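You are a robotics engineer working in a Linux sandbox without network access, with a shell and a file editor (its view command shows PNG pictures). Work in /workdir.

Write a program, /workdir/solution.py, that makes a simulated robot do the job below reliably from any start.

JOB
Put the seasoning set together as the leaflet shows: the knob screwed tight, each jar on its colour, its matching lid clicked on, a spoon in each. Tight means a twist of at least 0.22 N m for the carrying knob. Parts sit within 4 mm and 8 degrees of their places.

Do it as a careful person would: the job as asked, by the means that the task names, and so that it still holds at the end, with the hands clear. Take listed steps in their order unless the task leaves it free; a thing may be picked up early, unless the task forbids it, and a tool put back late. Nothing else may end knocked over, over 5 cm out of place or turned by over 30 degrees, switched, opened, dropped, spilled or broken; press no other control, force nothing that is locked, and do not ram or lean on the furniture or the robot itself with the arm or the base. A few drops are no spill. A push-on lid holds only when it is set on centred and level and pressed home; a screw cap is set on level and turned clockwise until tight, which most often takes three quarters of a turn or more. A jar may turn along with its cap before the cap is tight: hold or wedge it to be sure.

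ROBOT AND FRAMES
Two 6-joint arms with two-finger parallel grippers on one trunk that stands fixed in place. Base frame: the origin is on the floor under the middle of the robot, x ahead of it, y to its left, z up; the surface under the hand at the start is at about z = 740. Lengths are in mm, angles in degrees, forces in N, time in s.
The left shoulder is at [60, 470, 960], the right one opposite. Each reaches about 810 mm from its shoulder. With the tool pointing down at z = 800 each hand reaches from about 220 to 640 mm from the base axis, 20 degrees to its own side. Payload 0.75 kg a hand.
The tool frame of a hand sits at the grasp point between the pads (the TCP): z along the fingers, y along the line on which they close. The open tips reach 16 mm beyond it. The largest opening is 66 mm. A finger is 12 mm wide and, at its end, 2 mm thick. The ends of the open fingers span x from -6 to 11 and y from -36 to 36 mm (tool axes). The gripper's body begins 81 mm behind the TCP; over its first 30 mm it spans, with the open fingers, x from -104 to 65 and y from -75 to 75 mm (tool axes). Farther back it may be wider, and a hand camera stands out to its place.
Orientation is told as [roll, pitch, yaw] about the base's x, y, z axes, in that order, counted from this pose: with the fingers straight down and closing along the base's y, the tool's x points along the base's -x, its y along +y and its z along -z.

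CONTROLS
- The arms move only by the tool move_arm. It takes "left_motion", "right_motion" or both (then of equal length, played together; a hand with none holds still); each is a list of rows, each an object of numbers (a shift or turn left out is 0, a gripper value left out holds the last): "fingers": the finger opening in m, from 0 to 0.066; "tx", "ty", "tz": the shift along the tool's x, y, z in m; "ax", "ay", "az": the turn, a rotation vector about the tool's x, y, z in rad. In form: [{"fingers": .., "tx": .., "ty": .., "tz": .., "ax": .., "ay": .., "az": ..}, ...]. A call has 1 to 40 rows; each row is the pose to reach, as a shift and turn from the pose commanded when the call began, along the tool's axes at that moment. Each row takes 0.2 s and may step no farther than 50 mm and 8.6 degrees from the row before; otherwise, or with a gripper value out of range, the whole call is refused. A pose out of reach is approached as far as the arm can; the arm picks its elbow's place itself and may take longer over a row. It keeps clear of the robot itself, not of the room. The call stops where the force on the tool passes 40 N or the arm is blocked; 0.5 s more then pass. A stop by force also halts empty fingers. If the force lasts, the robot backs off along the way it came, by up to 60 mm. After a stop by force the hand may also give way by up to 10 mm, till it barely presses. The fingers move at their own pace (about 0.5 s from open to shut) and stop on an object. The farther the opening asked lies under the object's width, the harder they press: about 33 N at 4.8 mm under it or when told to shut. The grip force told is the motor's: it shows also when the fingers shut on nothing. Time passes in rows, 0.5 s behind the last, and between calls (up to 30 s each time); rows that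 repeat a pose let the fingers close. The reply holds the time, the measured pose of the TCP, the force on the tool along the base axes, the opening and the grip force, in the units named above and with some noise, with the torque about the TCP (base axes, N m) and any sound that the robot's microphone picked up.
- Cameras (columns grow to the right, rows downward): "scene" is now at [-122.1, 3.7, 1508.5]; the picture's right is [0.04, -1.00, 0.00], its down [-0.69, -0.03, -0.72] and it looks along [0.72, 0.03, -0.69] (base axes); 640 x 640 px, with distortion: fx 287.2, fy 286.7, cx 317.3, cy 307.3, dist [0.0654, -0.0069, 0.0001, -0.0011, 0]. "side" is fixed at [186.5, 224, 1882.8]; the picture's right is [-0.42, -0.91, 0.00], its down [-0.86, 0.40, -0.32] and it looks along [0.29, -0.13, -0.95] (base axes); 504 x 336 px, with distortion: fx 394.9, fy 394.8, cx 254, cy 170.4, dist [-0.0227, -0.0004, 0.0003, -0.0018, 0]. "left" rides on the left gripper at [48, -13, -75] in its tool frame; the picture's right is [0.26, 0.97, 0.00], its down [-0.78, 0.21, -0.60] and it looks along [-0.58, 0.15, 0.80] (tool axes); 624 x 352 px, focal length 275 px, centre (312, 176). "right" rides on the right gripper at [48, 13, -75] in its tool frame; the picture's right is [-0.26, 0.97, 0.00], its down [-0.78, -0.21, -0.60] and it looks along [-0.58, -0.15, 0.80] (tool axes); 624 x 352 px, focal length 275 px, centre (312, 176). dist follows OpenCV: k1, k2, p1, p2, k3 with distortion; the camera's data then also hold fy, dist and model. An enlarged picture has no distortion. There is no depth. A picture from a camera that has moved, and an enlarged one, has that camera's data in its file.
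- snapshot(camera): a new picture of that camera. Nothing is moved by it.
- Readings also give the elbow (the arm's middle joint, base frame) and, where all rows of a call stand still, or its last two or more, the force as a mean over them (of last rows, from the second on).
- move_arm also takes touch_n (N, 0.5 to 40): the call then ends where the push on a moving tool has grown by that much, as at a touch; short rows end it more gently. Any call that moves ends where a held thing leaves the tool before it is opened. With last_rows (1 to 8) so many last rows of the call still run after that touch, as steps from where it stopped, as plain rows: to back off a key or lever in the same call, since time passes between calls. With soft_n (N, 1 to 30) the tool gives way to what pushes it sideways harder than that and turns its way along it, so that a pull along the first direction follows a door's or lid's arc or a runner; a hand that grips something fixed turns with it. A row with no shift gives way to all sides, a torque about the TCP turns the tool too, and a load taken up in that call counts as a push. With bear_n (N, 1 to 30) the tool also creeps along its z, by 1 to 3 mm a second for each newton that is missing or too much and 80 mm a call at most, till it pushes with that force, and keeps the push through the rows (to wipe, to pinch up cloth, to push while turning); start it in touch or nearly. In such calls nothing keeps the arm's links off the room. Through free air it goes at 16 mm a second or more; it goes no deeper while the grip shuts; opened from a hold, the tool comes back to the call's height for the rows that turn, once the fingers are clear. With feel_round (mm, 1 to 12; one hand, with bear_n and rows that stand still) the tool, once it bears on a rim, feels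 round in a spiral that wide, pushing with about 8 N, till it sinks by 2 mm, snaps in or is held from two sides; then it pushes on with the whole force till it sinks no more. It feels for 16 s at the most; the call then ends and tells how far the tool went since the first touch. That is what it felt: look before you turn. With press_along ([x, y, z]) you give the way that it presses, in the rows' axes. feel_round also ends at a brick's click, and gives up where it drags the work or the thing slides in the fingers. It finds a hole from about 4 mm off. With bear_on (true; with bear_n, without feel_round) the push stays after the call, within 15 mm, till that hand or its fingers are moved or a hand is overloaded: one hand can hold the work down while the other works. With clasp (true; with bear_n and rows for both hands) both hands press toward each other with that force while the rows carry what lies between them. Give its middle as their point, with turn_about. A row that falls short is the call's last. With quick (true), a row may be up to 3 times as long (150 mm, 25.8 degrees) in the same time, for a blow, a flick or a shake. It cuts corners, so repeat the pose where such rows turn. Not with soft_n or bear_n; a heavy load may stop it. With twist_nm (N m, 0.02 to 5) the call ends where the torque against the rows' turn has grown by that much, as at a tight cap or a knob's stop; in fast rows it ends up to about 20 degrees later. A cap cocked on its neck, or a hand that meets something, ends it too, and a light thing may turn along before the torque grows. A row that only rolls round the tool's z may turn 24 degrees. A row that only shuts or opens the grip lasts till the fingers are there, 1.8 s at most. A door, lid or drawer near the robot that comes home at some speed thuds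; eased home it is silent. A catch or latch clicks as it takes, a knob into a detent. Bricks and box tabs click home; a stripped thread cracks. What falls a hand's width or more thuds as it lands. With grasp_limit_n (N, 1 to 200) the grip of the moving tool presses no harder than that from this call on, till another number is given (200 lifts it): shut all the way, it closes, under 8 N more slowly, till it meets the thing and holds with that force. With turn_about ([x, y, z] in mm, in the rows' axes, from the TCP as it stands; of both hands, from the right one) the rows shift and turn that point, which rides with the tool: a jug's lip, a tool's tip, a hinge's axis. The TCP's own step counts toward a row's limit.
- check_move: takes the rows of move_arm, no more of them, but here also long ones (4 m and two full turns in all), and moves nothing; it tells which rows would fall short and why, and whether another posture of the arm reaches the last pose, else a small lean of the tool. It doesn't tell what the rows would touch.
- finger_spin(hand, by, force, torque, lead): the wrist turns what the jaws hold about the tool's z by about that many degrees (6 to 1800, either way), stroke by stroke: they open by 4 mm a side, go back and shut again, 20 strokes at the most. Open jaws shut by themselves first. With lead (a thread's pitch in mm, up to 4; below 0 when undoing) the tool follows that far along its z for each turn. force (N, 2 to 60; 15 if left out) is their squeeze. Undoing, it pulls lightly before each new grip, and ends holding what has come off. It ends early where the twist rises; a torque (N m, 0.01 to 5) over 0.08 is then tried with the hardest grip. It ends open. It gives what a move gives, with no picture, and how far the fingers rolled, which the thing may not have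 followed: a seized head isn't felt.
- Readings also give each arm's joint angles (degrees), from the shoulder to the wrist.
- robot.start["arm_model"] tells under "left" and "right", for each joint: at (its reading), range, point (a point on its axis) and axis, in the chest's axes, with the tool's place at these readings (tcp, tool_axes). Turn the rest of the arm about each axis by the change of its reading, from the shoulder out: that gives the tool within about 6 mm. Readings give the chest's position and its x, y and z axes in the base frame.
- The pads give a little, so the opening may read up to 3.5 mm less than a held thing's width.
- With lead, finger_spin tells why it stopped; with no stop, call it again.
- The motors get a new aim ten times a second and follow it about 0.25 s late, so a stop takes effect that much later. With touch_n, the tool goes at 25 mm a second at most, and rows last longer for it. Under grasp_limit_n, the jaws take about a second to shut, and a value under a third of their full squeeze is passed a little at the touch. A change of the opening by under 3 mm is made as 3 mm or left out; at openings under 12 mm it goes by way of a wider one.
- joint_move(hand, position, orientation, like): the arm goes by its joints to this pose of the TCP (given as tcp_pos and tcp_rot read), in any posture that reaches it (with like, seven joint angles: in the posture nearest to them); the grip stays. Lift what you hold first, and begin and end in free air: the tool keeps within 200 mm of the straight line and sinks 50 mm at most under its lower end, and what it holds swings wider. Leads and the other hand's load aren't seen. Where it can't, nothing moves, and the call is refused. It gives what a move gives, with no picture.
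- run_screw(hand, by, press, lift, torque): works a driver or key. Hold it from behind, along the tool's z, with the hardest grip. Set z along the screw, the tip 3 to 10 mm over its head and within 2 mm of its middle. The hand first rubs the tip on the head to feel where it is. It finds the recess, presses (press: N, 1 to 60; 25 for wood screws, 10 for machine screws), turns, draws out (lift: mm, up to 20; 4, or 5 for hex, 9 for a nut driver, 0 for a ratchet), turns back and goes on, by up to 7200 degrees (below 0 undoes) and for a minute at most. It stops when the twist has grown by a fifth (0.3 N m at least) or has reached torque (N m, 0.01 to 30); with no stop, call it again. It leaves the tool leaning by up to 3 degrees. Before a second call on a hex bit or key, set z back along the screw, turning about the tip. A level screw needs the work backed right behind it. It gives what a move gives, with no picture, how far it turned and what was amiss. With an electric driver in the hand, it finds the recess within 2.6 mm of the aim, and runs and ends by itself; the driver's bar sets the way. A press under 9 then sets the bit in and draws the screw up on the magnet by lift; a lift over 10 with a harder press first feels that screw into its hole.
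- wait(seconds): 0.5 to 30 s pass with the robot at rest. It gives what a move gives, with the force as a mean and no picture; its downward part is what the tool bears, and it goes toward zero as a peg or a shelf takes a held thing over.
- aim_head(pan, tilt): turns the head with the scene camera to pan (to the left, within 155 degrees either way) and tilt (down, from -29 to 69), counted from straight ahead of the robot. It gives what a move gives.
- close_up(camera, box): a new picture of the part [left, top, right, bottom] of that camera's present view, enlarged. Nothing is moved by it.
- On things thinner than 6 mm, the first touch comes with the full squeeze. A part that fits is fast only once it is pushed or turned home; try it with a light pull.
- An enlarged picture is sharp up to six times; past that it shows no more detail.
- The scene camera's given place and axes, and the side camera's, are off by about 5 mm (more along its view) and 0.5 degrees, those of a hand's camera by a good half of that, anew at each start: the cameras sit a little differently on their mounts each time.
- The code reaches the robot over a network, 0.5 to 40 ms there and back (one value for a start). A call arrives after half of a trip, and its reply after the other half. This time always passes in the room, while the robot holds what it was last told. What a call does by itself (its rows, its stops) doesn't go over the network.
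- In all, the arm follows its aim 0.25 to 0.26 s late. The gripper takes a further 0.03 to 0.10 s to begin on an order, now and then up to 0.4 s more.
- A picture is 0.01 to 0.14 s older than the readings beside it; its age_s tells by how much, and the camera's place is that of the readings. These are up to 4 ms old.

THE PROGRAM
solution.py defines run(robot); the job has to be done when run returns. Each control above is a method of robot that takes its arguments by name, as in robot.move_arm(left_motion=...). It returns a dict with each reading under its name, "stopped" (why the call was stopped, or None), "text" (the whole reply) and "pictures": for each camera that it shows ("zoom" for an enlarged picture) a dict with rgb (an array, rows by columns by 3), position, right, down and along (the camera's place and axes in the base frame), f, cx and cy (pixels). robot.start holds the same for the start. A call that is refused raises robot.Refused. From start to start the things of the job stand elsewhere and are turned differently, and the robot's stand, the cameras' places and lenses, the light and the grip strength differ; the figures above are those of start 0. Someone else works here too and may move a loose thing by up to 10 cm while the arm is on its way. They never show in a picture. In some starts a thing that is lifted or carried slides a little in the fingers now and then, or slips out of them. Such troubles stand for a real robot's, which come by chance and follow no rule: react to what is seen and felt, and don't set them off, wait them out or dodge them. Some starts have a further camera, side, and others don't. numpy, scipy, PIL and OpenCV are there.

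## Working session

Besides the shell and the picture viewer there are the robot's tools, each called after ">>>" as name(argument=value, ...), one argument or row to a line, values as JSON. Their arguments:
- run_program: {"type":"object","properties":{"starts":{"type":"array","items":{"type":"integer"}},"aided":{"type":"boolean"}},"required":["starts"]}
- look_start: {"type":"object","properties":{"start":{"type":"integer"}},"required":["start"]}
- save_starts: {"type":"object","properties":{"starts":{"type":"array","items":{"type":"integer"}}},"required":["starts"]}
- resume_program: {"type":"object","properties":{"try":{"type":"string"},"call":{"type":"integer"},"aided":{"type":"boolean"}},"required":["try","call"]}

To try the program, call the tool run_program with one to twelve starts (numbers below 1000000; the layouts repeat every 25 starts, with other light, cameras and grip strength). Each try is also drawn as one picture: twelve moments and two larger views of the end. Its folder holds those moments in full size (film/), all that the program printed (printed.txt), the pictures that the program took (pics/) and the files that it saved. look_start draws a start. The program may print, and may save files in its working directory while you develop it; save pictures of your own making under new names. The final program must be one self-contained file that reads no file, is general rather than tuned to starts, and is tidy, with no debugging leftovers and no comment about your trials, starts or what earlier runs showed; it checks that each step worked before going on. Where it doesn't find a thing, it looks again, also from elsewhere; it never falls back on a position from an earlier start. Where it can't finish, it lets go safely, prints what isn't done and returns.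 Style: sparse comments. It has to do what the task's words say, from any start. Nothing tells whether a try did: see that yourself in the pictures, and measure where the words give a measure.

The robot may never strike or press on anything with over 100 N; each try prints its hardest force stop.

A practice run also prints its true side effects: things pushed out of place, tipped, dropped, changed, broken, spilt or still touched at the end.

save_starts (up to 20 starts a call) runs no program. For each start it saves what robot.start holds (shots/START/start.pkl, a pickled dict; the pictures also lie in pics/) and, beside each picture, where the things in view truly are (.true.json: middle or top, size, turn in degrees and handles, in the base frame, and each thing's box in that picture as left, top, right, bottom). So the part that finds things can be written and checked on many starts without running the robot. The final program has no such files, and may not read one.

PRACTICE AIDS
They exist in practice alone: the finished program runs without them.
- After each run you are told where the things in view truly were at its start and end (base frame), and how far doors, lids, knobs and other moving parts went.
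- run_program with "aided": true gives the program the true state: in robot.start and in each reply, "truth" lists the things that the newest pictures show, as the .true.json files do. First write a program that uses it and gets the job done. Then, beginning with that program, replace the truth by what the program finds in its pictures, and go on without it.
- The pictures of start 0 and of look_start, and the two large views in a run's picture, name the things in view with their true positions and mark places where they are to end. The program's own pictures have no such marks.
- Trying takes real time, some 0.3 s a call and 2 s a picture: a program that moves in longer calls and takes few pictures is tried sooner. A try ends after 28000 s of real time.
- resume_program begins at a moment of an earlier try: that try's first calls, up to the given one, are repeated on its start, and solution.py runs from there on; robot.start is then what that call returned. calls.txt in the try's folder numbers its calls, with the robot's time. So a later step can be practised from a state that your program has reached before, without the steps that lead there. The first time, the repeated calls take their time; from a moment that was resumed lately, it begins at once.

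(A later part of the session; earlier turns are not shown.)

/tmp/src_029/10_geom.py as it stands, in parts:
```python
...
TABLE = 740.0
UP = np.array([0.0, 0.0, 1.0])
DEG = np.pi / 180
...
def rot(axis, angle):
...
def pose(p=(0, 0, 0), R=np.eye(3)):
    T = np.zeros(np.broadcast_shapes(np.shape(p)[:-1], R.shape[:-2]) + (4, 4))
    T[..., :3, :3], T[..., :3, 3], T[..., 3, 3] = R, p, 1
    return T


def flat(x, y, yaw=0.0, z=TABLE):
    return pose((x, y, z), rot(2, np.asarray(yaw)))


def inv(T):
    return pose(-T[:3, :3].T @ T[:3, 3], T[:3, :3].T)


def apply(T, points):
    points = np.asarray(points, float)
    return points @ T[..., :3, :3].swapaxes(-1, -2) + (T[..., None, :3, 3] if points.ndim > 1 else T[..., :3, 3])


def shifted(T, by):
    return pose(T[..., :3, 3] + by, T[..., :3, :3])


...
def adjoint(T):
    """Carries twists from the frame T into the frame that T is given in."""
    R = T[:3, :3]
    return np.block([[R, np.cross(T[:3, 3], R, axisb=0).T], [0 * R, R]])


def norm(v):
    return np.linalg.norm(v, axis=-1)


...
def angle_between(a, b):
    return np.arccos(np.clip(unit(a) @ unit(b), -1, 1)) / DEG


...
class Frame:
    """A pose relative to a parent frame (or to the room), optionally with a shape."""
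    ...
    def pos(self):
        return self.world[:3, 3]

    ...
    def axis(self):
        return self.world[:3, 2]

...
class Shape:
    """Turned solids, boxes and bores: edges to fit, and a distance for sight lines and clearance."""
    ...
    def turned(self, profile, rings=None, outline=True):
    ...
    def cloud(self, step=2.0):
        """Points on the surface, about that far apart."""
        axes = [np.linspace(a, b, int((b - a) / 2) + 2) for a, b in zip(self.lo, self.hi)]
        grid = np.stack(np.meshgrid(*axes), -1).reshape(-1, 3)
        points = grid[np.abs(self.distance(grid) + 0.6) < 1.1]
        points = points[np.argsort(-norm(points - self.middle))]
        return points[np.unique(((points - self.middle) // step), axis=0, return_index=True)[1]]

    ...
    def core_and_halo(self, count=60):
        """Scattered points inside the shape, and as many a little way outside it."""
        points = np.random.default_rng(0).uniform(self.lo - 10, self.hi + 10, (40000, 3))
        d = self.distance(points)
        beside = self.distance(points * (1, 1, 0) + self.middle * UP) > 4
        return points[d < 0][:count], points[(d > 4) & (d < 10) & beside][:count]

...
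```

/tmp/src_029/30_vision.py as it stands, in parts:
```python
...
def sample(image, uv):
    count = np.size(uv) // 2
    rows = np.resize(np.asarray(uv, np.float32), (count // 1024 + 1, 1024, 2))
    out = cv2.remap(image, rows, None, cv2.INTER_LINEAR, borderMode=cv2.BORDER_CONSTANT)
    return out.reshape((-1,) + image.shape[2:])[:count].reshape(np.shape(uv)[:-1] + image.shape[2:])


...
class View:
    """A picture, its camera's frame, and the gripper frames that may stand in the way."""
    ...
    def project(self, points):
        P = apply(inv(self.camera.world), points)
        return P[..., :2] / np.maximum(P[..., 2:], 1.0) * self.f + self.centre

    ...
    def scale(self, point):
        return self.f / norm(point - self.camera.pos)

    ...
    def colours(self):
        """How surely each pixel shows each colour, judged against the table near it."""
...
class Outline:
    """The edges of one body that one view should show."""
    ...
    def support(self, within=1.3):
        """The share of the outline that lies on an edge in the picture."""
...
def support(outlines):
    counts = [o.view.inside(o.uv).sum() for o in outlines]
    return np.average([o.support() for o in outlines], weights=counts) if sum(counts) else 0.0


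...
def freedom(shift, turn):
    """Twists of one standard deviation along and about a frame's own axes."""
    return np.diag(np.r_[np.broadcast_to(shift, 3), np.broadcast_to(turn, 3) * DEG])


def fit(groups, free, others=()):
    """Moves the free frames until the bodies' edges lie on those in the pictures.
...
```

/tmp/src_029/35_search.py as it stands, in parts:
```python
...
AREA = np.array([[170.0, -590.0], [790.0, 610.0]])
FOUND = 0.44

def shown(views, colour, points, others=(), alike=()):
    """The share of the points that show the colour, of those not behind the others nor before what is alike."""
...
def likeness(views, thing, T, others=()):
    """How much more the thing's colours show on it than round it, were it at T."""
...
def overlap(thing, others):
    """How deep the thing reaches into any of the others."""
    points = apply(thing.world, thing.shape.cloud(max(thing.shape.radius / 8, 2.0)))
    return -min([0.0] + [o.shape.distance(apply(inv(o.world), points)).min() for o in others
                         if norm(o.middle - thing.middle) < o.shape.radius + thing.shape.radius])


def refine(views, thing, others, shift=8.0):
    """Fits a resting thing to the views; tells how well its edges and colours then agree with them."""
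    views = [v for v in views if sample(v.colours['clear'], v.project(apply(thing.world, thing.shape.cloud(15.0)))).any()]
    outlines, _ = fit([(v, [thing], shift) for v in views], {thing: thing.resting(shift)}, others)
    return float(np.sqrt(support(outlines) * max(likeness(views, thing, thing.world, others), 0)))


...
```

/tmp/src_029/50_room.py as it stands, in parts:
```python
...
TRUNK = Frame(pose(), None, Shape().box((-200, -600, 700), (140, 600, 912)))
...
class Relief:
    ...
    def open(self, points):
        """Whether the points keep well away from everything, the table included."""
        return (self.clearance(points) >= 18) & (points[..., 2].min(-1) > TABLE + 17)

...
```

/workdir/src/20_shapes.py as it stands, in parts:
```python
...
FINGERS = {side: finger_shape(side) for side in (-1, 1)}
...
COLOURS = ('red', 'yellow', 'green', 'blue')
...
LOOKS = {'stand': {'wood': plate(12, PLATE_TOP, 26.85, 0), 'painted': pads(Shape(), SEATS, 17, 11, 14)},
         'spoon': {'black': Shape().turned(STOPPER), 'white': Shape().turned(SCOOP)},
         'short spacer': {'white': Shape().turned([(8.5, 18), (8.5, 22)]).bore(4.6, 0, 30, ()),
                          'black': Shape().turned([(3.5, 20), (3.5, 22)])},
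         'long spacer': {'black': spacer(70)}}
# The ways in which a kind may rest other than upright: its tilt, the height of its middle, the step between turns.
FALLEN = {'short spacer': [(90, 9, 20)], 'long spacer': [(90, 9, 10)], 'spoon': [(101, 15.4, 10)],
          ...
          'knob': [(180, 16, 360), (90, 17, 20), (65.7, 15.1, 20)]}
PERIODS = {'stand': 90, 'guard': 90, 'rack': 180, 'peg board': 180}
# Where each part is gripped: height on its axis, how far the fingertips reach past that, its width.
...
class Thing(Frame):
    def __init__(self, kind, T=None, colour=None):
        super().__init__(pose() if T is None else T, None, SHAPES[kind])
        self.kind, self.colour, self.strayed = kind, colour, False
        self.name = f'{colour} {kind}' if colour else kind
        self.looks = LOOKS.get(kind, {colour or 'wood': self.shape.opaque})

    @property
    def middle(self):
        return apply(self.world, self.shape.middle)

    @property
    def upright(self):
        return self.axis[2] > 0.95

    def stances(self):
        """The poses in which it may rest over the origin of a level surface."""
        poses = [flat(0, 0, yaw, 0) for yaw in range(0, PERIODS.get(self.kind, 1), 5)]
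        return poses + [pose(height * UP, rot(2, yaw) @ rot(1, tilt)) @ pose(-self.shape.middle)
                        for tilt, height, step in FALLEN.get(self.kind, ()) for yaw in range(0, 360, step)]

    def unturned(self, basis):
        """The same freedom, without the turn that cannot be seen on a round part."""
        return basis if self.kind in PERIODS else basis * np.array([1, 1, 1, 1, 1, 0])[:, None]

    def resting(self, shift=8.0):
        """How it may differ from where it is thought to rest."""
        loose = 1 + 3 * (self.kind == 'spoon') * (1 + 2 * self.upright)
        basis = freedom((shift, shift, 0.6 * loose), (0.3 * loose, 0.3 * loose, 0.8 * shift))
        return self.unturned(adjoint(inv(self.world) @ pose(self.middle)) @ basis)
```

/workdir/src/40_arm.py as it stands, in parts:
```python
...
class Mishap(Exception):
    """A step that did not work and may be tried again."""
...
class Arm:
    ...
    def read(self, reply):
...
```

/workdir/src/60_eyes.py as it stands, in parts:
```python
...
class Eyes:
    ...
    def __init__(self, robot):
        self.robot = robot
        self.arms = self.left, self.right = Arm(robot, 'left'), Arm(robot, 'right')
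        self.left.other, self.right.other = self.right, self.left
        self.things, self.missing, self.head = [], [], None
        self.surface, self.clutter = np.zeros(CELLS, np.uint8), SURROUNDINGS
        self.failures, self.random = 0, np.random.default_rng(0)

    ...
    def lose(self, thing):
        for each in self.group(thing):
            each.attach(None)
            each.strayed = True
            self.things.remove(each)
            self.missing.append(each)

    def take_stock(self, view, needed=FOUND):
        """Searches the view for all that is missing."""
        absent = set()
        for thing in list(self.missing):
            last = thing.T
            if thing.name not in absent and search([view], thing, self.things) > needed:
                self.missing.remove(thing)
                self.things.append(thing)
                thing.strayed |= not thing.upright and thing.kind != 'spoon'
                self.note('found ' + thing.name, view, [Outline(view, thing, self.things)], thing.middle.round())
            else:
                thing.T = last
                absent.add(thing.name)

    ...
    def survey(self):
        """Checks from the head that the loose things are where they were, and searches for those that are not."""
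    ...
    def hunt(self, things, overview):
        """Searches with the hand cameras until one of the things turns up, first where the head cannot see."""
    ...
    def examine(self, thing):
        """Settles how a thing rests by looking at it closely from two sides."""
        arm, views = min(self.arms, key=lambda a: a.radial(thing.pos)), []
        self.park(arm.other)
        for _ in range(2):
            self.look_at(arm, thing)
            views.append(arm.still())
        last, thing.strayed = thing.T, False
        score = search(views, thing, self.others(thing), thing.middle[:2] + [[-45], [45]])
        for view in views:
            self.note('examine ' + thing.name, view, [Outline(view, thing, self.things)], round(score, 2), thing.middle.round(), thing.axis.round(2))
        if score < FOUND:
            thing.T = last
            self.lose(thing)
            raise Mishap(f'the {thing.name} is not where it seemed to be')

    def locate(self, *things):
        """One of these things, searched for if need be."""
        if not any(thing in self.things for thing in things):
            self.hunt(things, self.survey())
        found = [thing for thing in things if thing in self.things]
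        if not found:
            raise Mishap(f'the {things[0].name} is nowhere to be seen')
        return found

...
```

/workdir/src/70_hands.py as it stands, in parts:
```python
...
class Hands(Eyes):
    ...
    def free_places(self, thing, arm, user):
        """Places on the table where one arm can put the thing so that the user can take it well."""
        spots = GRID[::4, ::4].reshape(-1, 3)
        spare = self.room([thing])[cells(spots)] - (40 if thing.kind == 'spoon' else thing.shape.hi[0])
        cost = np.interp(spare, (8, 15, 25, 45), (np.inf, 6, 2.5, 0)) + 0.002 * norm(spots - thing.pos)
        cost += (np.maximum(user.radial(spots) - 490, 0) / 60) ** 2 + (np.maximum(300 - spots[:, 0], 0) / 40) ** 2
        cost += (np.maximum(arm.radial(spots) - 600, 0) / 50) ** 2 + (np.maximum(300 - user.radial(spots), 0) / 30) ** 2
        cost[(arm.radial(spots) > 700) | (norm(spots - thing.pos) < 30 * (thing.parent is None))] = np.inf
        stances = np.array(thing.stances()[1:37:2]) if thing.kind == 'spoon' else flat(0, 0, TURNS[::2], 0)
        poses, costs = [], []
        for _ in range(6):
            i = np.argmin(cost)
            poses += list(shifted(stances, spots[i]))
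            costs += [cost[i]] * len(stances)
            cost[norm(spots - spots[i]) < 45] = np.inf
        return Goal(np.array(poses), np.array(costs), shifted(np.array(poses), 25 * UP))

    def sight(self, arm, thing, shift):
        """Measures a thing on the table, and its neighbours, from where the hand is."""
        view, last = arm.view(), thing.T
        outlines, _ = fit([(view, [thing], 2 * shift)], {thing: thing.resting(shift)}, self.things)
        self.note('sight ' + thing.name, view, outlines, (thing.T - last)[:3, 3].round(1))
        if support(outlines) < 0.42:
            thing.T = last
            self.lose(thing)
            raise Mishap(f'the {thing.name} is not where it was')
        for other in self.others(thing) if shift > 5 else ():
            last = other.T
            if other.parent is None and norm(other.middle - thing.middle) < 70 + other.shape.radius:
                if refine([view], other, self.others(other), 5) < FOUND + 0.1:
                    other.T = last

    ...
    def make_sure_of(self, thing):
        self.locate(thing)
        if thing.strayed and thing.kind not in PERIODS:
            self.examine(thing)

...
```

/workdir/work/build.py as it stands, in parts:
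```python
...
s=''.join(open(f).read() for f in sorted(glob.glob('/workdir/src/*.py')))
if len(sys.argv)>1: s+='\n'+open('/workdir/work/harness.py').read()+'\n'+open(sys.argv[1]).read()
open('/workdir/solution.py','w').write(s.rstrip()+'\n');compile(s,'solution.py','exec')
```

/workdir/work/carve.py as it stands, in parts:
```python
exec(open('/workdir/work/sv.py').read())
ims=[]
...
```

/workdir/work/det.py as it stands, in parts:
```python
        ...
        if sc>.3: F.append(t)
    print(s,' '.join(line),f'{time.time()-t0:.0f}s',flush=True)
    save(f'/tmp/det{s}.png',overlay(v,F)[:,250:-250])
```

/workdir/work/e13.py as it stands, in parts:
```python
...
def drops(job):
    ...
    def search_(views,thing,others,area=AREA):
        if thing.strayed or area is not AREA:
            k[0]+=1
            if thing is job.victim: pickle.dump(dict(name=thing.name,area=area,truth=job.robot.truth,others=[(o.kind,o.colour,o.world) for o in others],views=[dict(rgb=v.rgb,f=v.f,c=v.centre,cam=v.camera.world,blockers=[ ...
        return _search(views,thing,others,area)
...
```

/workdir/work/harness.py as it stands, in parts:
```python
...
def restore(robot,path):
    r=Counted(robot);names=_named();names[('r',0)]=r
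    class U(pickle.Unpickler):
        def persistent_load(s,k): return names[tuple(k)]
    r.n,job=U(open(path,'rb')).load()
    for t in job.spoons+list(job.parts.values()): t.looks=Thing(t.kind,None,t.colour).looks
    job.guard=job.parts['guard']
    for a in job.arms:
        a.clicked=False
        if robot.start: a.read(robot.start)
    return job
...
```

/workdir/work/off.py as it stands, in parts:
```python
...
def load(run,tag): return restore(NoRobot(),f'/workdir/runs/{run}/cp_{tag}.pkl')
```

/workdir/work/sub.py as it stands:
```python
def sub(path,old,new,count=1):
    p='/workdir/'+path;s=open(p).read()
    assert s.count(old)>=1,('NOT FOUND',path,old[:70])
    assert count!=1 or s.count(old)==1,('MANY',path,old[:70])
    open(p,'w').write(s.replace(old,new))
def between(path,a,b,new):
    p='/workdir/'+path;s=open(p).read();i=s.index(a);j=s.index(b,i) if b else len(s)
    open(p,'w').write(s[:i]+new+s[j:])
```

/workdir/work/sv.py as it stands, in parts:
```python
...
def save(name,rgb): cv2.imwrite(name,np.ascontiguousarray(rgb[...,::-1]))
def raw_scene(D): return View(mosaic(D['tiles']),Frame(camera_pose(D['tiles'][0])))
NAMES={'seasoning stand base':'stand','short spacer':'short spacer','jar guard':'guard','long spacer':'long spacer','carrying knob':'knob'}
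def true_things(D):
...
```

View /workdir/work/t.png

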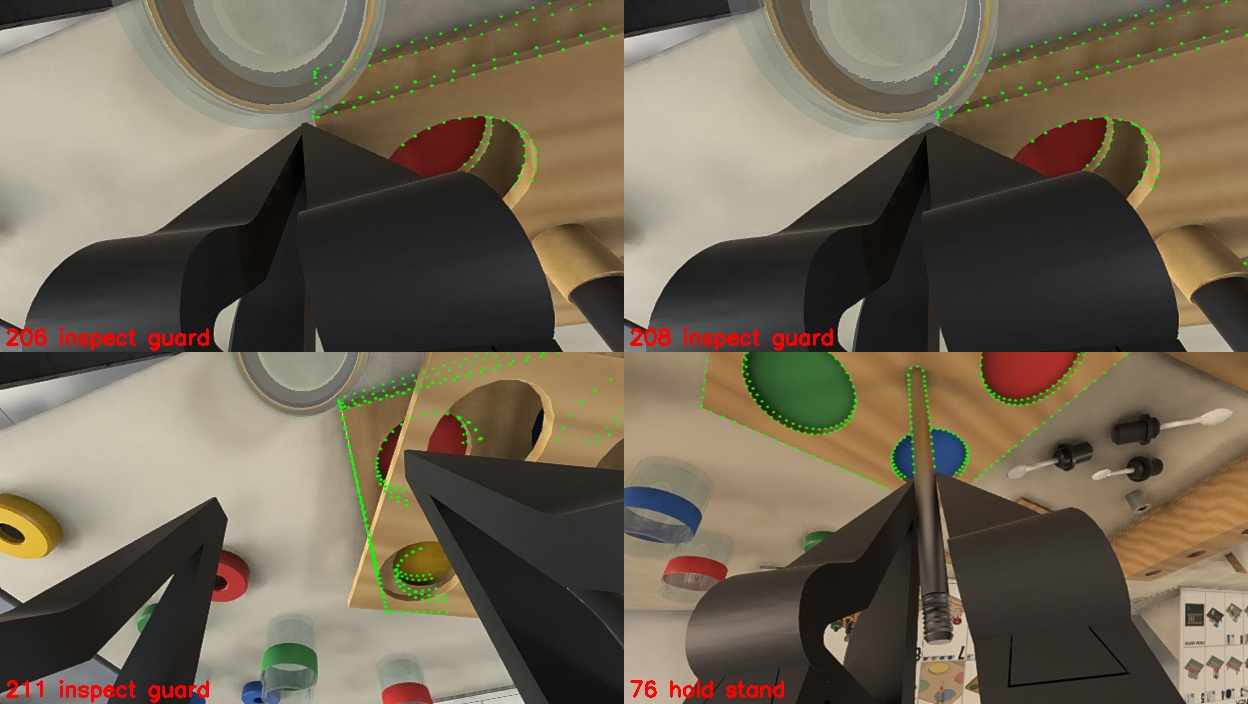

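```bash
cd /workdir; cat > work/fall.py <<'E'
exec(open('/workdir/work/sv.py').read())
import os
def case(f):
    D=pickle.load(open(f,'rb'));w=D['name'].split();col=w[0] if w[0] in COLOURS else None;kind=w[-1] if col else D['name']
    thing=Thing(kind,None,col);others=[Thing(k,T,c) for k,c,T in D['others']]
    views=[]
    for v in D['views']:
        bl=[Frame(T,None,FINGERS[b[1][0]]) if b[1][0] else TRUNK for b,T in v['blockers']]
        views.append(View(dict(rgb=v['rgb'],f=v['f'],cx=v['c'][0]+.5,cy=v['c'][1]+.5),Frame(v['cam']),bl))
    key={'jar':f'{col} spoon jar','lid':f'{col} jar lid','knob':'knob'}.get(kind,kind)
    tr=[t for t in D['truth'] if key in t['name']]
    return thing,others,views,D['area'],tr[0] if tr else None
def patch(v,p,things=(),size=55,out=200):
    r=size*v.scale(p);c=v.project(p);s=out/(2*r)
    im=cv2.warpAffine(np.ascontiguousarray(v.rgb),np.array([[s,0,out/2-s*c[0]],[0,s,out/2-s*c[1]]]),(out,out),flags=cv2.INTER_CUBIC)
    for t in things:
        for q in Outline(v,t,[],4).uv:
            q=(q-c)*s+out/2
            if np.abs(q).max()<1e4: cv2.circle(im,(int(q[0]*16),int(q[1]*16)),10,(0,255,0),-1,cv2.LINE_AA,4)
    return im
def sheet(ims,cols,name='/workdir/work/t.png'):
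    ims=ims+[0*ims[0]]*(-len(ims)%cols);save(name,np.vstack([np.hstack(ims[i:i+cols]) for i in range(0,len(ims),cols)]))
E
cat > /tmp/a.py <<'E'
exec(open('/workdir/work/fall.py').read())
ims=[];seen=set()
for f in sorted(glob.glob('/workdir/runs/030_*/search*.pkl')):
    thing,others,views,area,tr=case(f)
    if not tr: continue
    key=(f[:25],thing.name,tuple(np.round(np.array(tr['centre'])/5)),len(views),views[0].size[0]>700)
    if key in seen or (len(views)==1 and views[0].size[0]<700) or tr['centre'][2]<700: continue
    seen.add(key)
    if len(views)==2 or thing.kind=='short spacer':
      for v in views:
        im=patch(v,np.array(tr['centre'],float),size=40,out=150);cv2.putText(im,f'{f[23]}:{f[-8:-4]} {tr.get("tilt")}',(2,12),0,.45,(255,0,0),1);ims.append(im)
sheet(ims,10)
E
python3 /tmp/a.py; ls runs/030_*/search*.pkl | wc -l
```

```text
248
```

View /workdir/work/t.png

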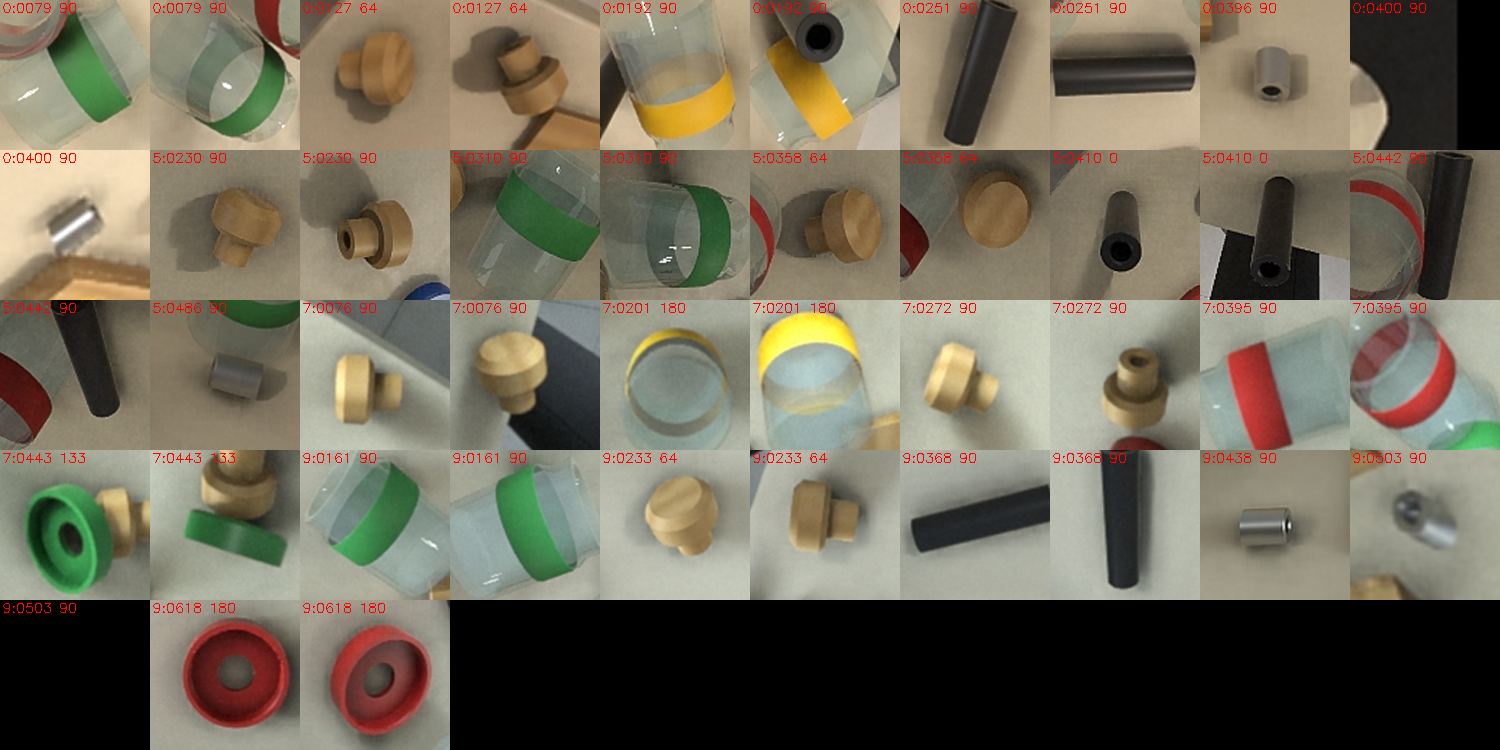

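```bash
cd /workdir; cat > /tmp/ed.py <<'E'
import sys; sys.path.insert(0,'/workdir/work')
from sub import *
between('src/20_shapes.py',"# The ways in which a kind may rest","PERIODS =",'''FALLEN_LOOKS = {'short spacer': {'white': Shape().turned([(7, 0), (7, 22)])}}
# The ways in which a kind may rest other than upright: its tilt, the height of its middle, the step between turns.
FALLEN = {'short spacer': [(90, 9, 20)], 'long spacer': [(90, 9, 11)], 'spoon': [(101, 15.4, 10)],
          'jar': [(90, 25.8, 15), (180, 35, 360)], 'lid': [(180, 7, 360), (90, 26, 17)],
          'knob': [(90, 17, 24), (64, 15.1, 24), (180, 16, 360)]}
''')
between('src/20_shapes.py',"        self.kind, self.colour, self.strayed","    @property\n    def middle",'''        self.kind, self.colour, self.name = kind, colour, f'{colour} {kind}' if colour else kind
        self.doubtful, self.not_at = False, []

    @property
    def looks(self):
        usual = LOOKS.get(self.kind, {self.colour or 'wood': self.shape.opaque})
        return usual if self.upright else FALLEN_LOOKS.get(self.kind, usual)

''')
between('src/20_shapes.py',"    def stances(self):","    def unturned",'''    def stances(self):
        """For each way of resting, its poses with the middle over the origin of a level surface."""
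        ways = [(0, self.shape.middle[2], 5 if self.kind in PERIODS else 360)] + FALLEN.get(self.kind, [])
        return [pose(height * UP, rot(2, np.arange(0, PERIODS.get(self.kind, 360), step)) @ rot(1, tilt))
                @ pose(-self.shape.middle) for tilt, height, step in ways]

''')
sub('src/20_shapes.py',"loose = 1 + 3 * (self.kind == 'spoon') * (1 + 2 * self.upright)","loose = 4 if not self.upright else 10 if self.kind == 'spoon' else 1")
between('src/35_search.py',"def refine(",None,'''def refine(views, thing, others, shift=8.0, turn=None):
    """Fits a thing to the views, resting unless a turn is given; tells how well its edges and colours then agree."""
    views = [v for v in views if sample(v.colours['clear'], v.project(apply(thing.world, thing.shape.cloud(15.0)))).any()]
    free = thing.unturned(adjoint(pose(thing.shape.middle)) @ freedom(shift, turn)) if turn else thing.resting(shift)
    outlines, _ = fit([(v, [thing], shift) for v in views], {thing: free}, others)
    return float(np.sqrt(support(outlines) * max(likeness(views, thing, thing.world, others), 0)))


def candidates(views, thing, stances, spots, step, others):
    """The few poses of the thing, in these stances on these spots, that its colours speak for most."""
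    thing.T = stances[0]
    colour, shape = next(iter(thing.looks.items()))
    probes = apply(stances[0], shape.core_and_halo()[0][:8]) + spots[:, None]
    spots = spots[np.max([shown([v], colour, probes) for v in views], 0) > 0.2]
    poses = shifted(stances[:, None], spots)
    scores, poses = np.concatenate([likeness(views, thing, row) for row in poses]), poses.reshape(-1, 4, 4)
    marks = apply(poses, thing.shape.middle + np.outer((-0.3, 0.3), UP) * thing.shape.hi[2]).reshape(-1, 6)
    rough = []
    for _ in range(60):
        if scores.max(initial=0) < 0.1:
            break
        i = np.argmax(scores)
        scores[norm(marks - marks[i]) < 4 * step] = 0
        thing.T = poses[i]
        if overlap(thing, others) < 4 + step / 2 and all(norm(thing.middle - p) > 25 for p in thing.not_at):
            rough.append((likeness(views, thing, thing.T, others), thing.T))
    rough.sort(key=lambda r: -r[0])
    return [T for score, T in rough[:5] if score > max(0.7 * rough[0][0], 0.05)]


def search(views, thing, others):
    """Looks for the thing all over the table; leaves it at the best match and tells how good that is."""
    step = max(3.0, thing.shape.radius / 14)
    spots = np.stack(np.meshgrid(*(np.arange(a, b, step) for a, b in AREA.T), [TABLE]), -1).reshape(-1, 3)
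    for board in others:
        if board.kind in ('peg board', 'stand', 'guard') and thing.kind not in PERIODS:
            hi = board.shape.boxes[0][1]
            spots[np.all(np.abs(apply(inv(board.world), spots)[:, :2]) < hi[:2], 1), 2] = board.pos[2] + hi[2]
    best = 0.0, thing.T
    for way, stances in enumerate(thing.stances()):
        usual = way == 0 or thing.kind == 'spoon'
        for thing.T in candidates(views, thing, stances, spots, step, others) if usual or best[0] < SURE else ():
            score = refine(views, thing, others, 1.5 * step) * (1 if usual else 0.85)
            if score > best[0] and overlap(thing, others) < 5:
                best = score, thing.T
    score, thing.T = best
    return score


def settle(views, thing, others):
    """Finds how a thing near its supposed place stands, lies or leans; tells how good the match is."""
    count = np.arange(201)
    turns = rot(2, 137.5 * count) @ rot(1, np.arccos(1 - count / 100) / DEG)
    poses = pose(thing.middle, turns) @ pose(-thing.shape.middle)
    steps, rim = np.array(list(itertools.product((0, -1, 1), repeat=3))), thing.shape.cloud(6.0)
    upright, thing.T = flat(*thing.middle[:2]), poses[-1]
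    for size in (16, 12, 8, 6, 4, 2, 2):
        trials = shifted(poses[:, None], size * steps)
        sunk = TABLE - apply(poses, rim)[..., 2].min(1, keepdims=True) - size * steps[:, 2]
        scores = likeness(views, thing, trials) - 0.03 * np.maximum(sunk - 2, 0) - 0.001 * np.abs(sunk)
        poses, scores = trials[count, scores.argmax(1)], scores.max(1)
    thing.T, results = upright, []
    for k in range(14):
        i = np.argmax(scores)
        thing.T = poses[i] if k else upright
        scores[angle_between(poses[:, :3, 2], thing.axis) < 24] = -1
        for shift in (5, 2):
            score = refine(views, thing, others, shift, 2 * shift)
        sunk = TABLE - apply(thing.T, rim)[:, 2].min()
        results.append((score - 0.02 * max(sunk - 4, 0) - 0.02 * max(overlap(thing, others) - 4, 0), thing.T))
    score, thing.T = max(results, key=lambda r: r[0])
    if thing.axis[2] > 0.98 and thing.pos[2] < TABLE + 4 and thing.kind != 'spoon':
        thing.T = flat(*thing.middle[:2])
    return score
''')
sub('src/35_search.py',"FOUND = 0.44","FOUND, SURE = 0.44, 0.6")
sub('src/60_eyes.py',"each.strayed = True","each.doubtful = True")
sub('src/60_eyes.py',"""            if thing.name not in absent and search([view], thing, self.things) > needed:""","""            score = 0 if thing.name in absent else search([view], thing, self.things)
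            if score > needed - 0.07 * min(self.failures, 3) * (thing in self.wanted):""")
sub('src/60_eyes.py',"thing.strayed |= not thing.upright and thing.kind != 'spoon'","thing.doubtful |= score < SURE or not thing.upright and thing.kind != 'spoon'")
sub('src/60_eyes.py',"self.things, self.missing, self.head = [], [], None","self.things, self.missing, self.wanted, self.head = [], [], (), None")
between('src/60_eyes.py',"        last, thing.strayed = thing.T","        for view in views:","""        last, thing.doubtful = thing.T, False
        score = settle(views, thing, self.others(thing))
""")
sub('src/60_eyes.py',"""            thing.T = last
            self.lose(thing)
            raise Mishap(f'the {thing.name} is not where it seemed""","""            thing.T = last
            thing.not_at.append(thing.middle)
            self.lose(thing)
            raise Mishap(f'the {thing.name} is not where it seemed""")
sub('src/60_eyes.py',"            self.hunt(things, self.survey())","            self.wanted = things\n            self.hunt(things, self.survey())")
sub('src/70_hands.py',"if thing.strayed and","if thing.doubtful and")
sub('src/70_hands.py',"np.array(thing.stances()[1:37:2]) if","thing.stances()[1][::2] if")
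sub('work/harness.py',"    for t in job.spoons+list(job.parts.values()): t.looks=Thing(t.kind,None,t.colour).looks\n","    for t in job.spoons+list(job.parts.values()): t.__dict__.pop('looks',0);t.__dict__.setdefault('not_at',[]);t.__dict__.setdefault('doubtful',False)\n    job.wanted=();job.__dict__.setdefault('failures',0);job.__dict__.setdefault('random',np.random.default_rng(0))\n")
E
python3 /tmp/ed.py && python3 work/build.py; cat > work/fall2.py <<'E'
exec(open('/workdir/work/fall.py').read())
ims=[];seen=set()
for f in sorted(glob.glob('/workdir/runs/030_*/search*.pkl')):
    thing,others,views,area,tr=case(f)
    if not tr or len(views)!=2 or (len(sys.argv)>1 and thing.kind not in sys.argv[1]): continue
    c=np.array(tr['centre'],float);p=np.r_[area.mean(0),TABLE]
    if norm(c[:2]-p[:2])>45 or c[2]<700: tag='FALSE'
    else: tag=''
    thing.T=flat(*p[:2]);t0=time.time();sc=settle(views,thing,others)
    print(f[23],f[-8:-4],thing.name,tag,round(sc,2),'d',(thing.middle-c).round(),'tilt',round(angle_between(thing.axis,UP)),tr.get('tilt'),f'{time.time()-t0:.0f}s',flush=True)
    for v in views: ims.append(patch(v,thing.middle,[thing],size=45,out=150))
sheet(ims,10)
E
(python3 work/fall2.py > /tmp/f2.txt 2>&1 &) ; python3 work/det.py 0 1 2 3 4 5 6 7 8 9 10 11 12 13 14; cat /tmp/f2.txt
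```

```text
0 80 66 68 82 79 79 78 79 59 53 54 57 79 75 64 33!692/59 34!723/99 32!842/57 73 21s
1 77 67 68 84 79 82 79 78 58 56 61 54 81 76 64 46!22/45 34!589/16 32!53/100 68 20s
2 79 61 66 81 81 78 81 81 64 58 58 57 82 78 67 68 63 31!701/150 71 24s
3 81 65 69 78 81 81 81 81 64 53 59 52 73 74 75 70 34!12/3 33!457/101 72 19s
4 80 72 66 85 82 82 79 80 58 56 57 60 82 76 73 31!38/101 27!54/99 27!54/99 70 20s
5 80 76 68 82 78 78 80 80 64 56 57 56 81 78 73 66 25!645/157 25!645/157 75 19s
6 79 49 67 84 82 80 81 81 53 55 14!512/0 55 77 66 67 30!64/101 28!218/102 28!218/102 73 22s
7 78 69 69 84 81 81 79 78 59 59 58 59 77 75 75 69 37!207/99 35!47/105 71 25s
8 79 70 68 85 77 79 78 78 62 55 57 59 75 77 69 59 29!513/105 29!513/105 67 23s
9 76 65 67 85 80 80 79 82 56 59 58 62 82 76 72 36!122/103 25!738/82 25!738/82 67 21s
10 81 64 68 84 81 80 78 79 58 57 61 54 78 74 75 36!65/100 36!299/101 35!263/102 69 19s
11 80 67 66 73 81 83 76 80 57 57 60 62 82 72 71 32!68/101 30!712/60 30!712/60 68 20s
12 80 69 67 85 79 83 78 81 65 57 59 56 81 76 72 71 38!834/144 34!524/100 40!438/1 20s
13 78 69 68 85 79 80 82 79 60 58 61 59 83 77 74 68 36!70/101 33!744/141 65 20s
14 78 68 67 85 79 79 78 79 60 55 61 56 81 76 72 35!800/158 38!234/41 26!178/102 72 20s
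0 0079 green jar  0.45 d [ 1.  0. -1.] tilt 90 90 1s
0 0127 knob  0.61 d [0. 5. 1.] tilt 165 64 1s
0 0192 yellow jar  0.48 d [1. 2. 1.] tilt 89 90 1s
0 0251 long spacer  0.74 d [ 1.  1. -1.] tilt 90 90 1s
0 0400 short spacer FALSE 0.23 d [-156. -264.   14.] tilt 154 90 1s
0 0444 short spacer  0.61 d [ 1.  1. -0.] tilt 92 90 1s
5 0230 knob  0.6 d [1. 8. 2.] tilt 137 90 1s
5 0246 knob  0.56 d [-4.  9. -3.] tilt 90 90 1s
5 0263 knob  0.59 d [0. 7. 3.] tilt 136 90 1s
5 0310 green jar  0.52 d [ 2.  8. -2.] tilt 90 90 1s
5 0358 knob  0.51 d [-5.  9. -5.] tilt 145 64 1s
5 0373 knob  0.51 d [-3.  8.  9.] tilt 136 64 1s
5 0388 knob  0.62 d [-4.  7. -5.] tilt 62 64 1s
5 0410 long spacer  0.6 d [-2. -1.  4.] tilt 179 0 1s
5 0442 long spacer  0.57 d [ 1. 10. -3.] tilt 90 90 1s
7 0076 knob  0.57 d [12. -3. -3.] tilt 17 90 1s
7 0201 yellow jar  0.47 d [ 8.  2. -0.] tilt 178 180 1s
7 0272 knob  0.56 d [ 8.  1. -2.] tilt 111 90 1s
7 0395 red jar  0.56 d [ 9. -1.  0.] tilt 89 90 1s
7 0443 green lid  0.73 d [8. 0. 1.] tilt 134 133 1s
9 0161 green jar  0.49 d [-1.  4. -2.] tilt 89 90 1s
9 0210 green jar  0.55 d [-1.  5. -2.] tilt 89 90 2s
9 0233 knob  0.67 d [-3.  5.  1.] tilt 65 64 1s
9 0330 knob FALSE 0.42 d [554. 529. 695.] tilt 132 90 1s
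9 0368 long spacer  0.69 d [-2.  1.  0.] tilt 90 90 1s
9 0503 short spacer FALSE 0.26 d [-153. -339.   17.] tilt 52 90 1s
9 0618 red lid  0.82 d [-0.  5.  0.] tilt 178 180 1s
```

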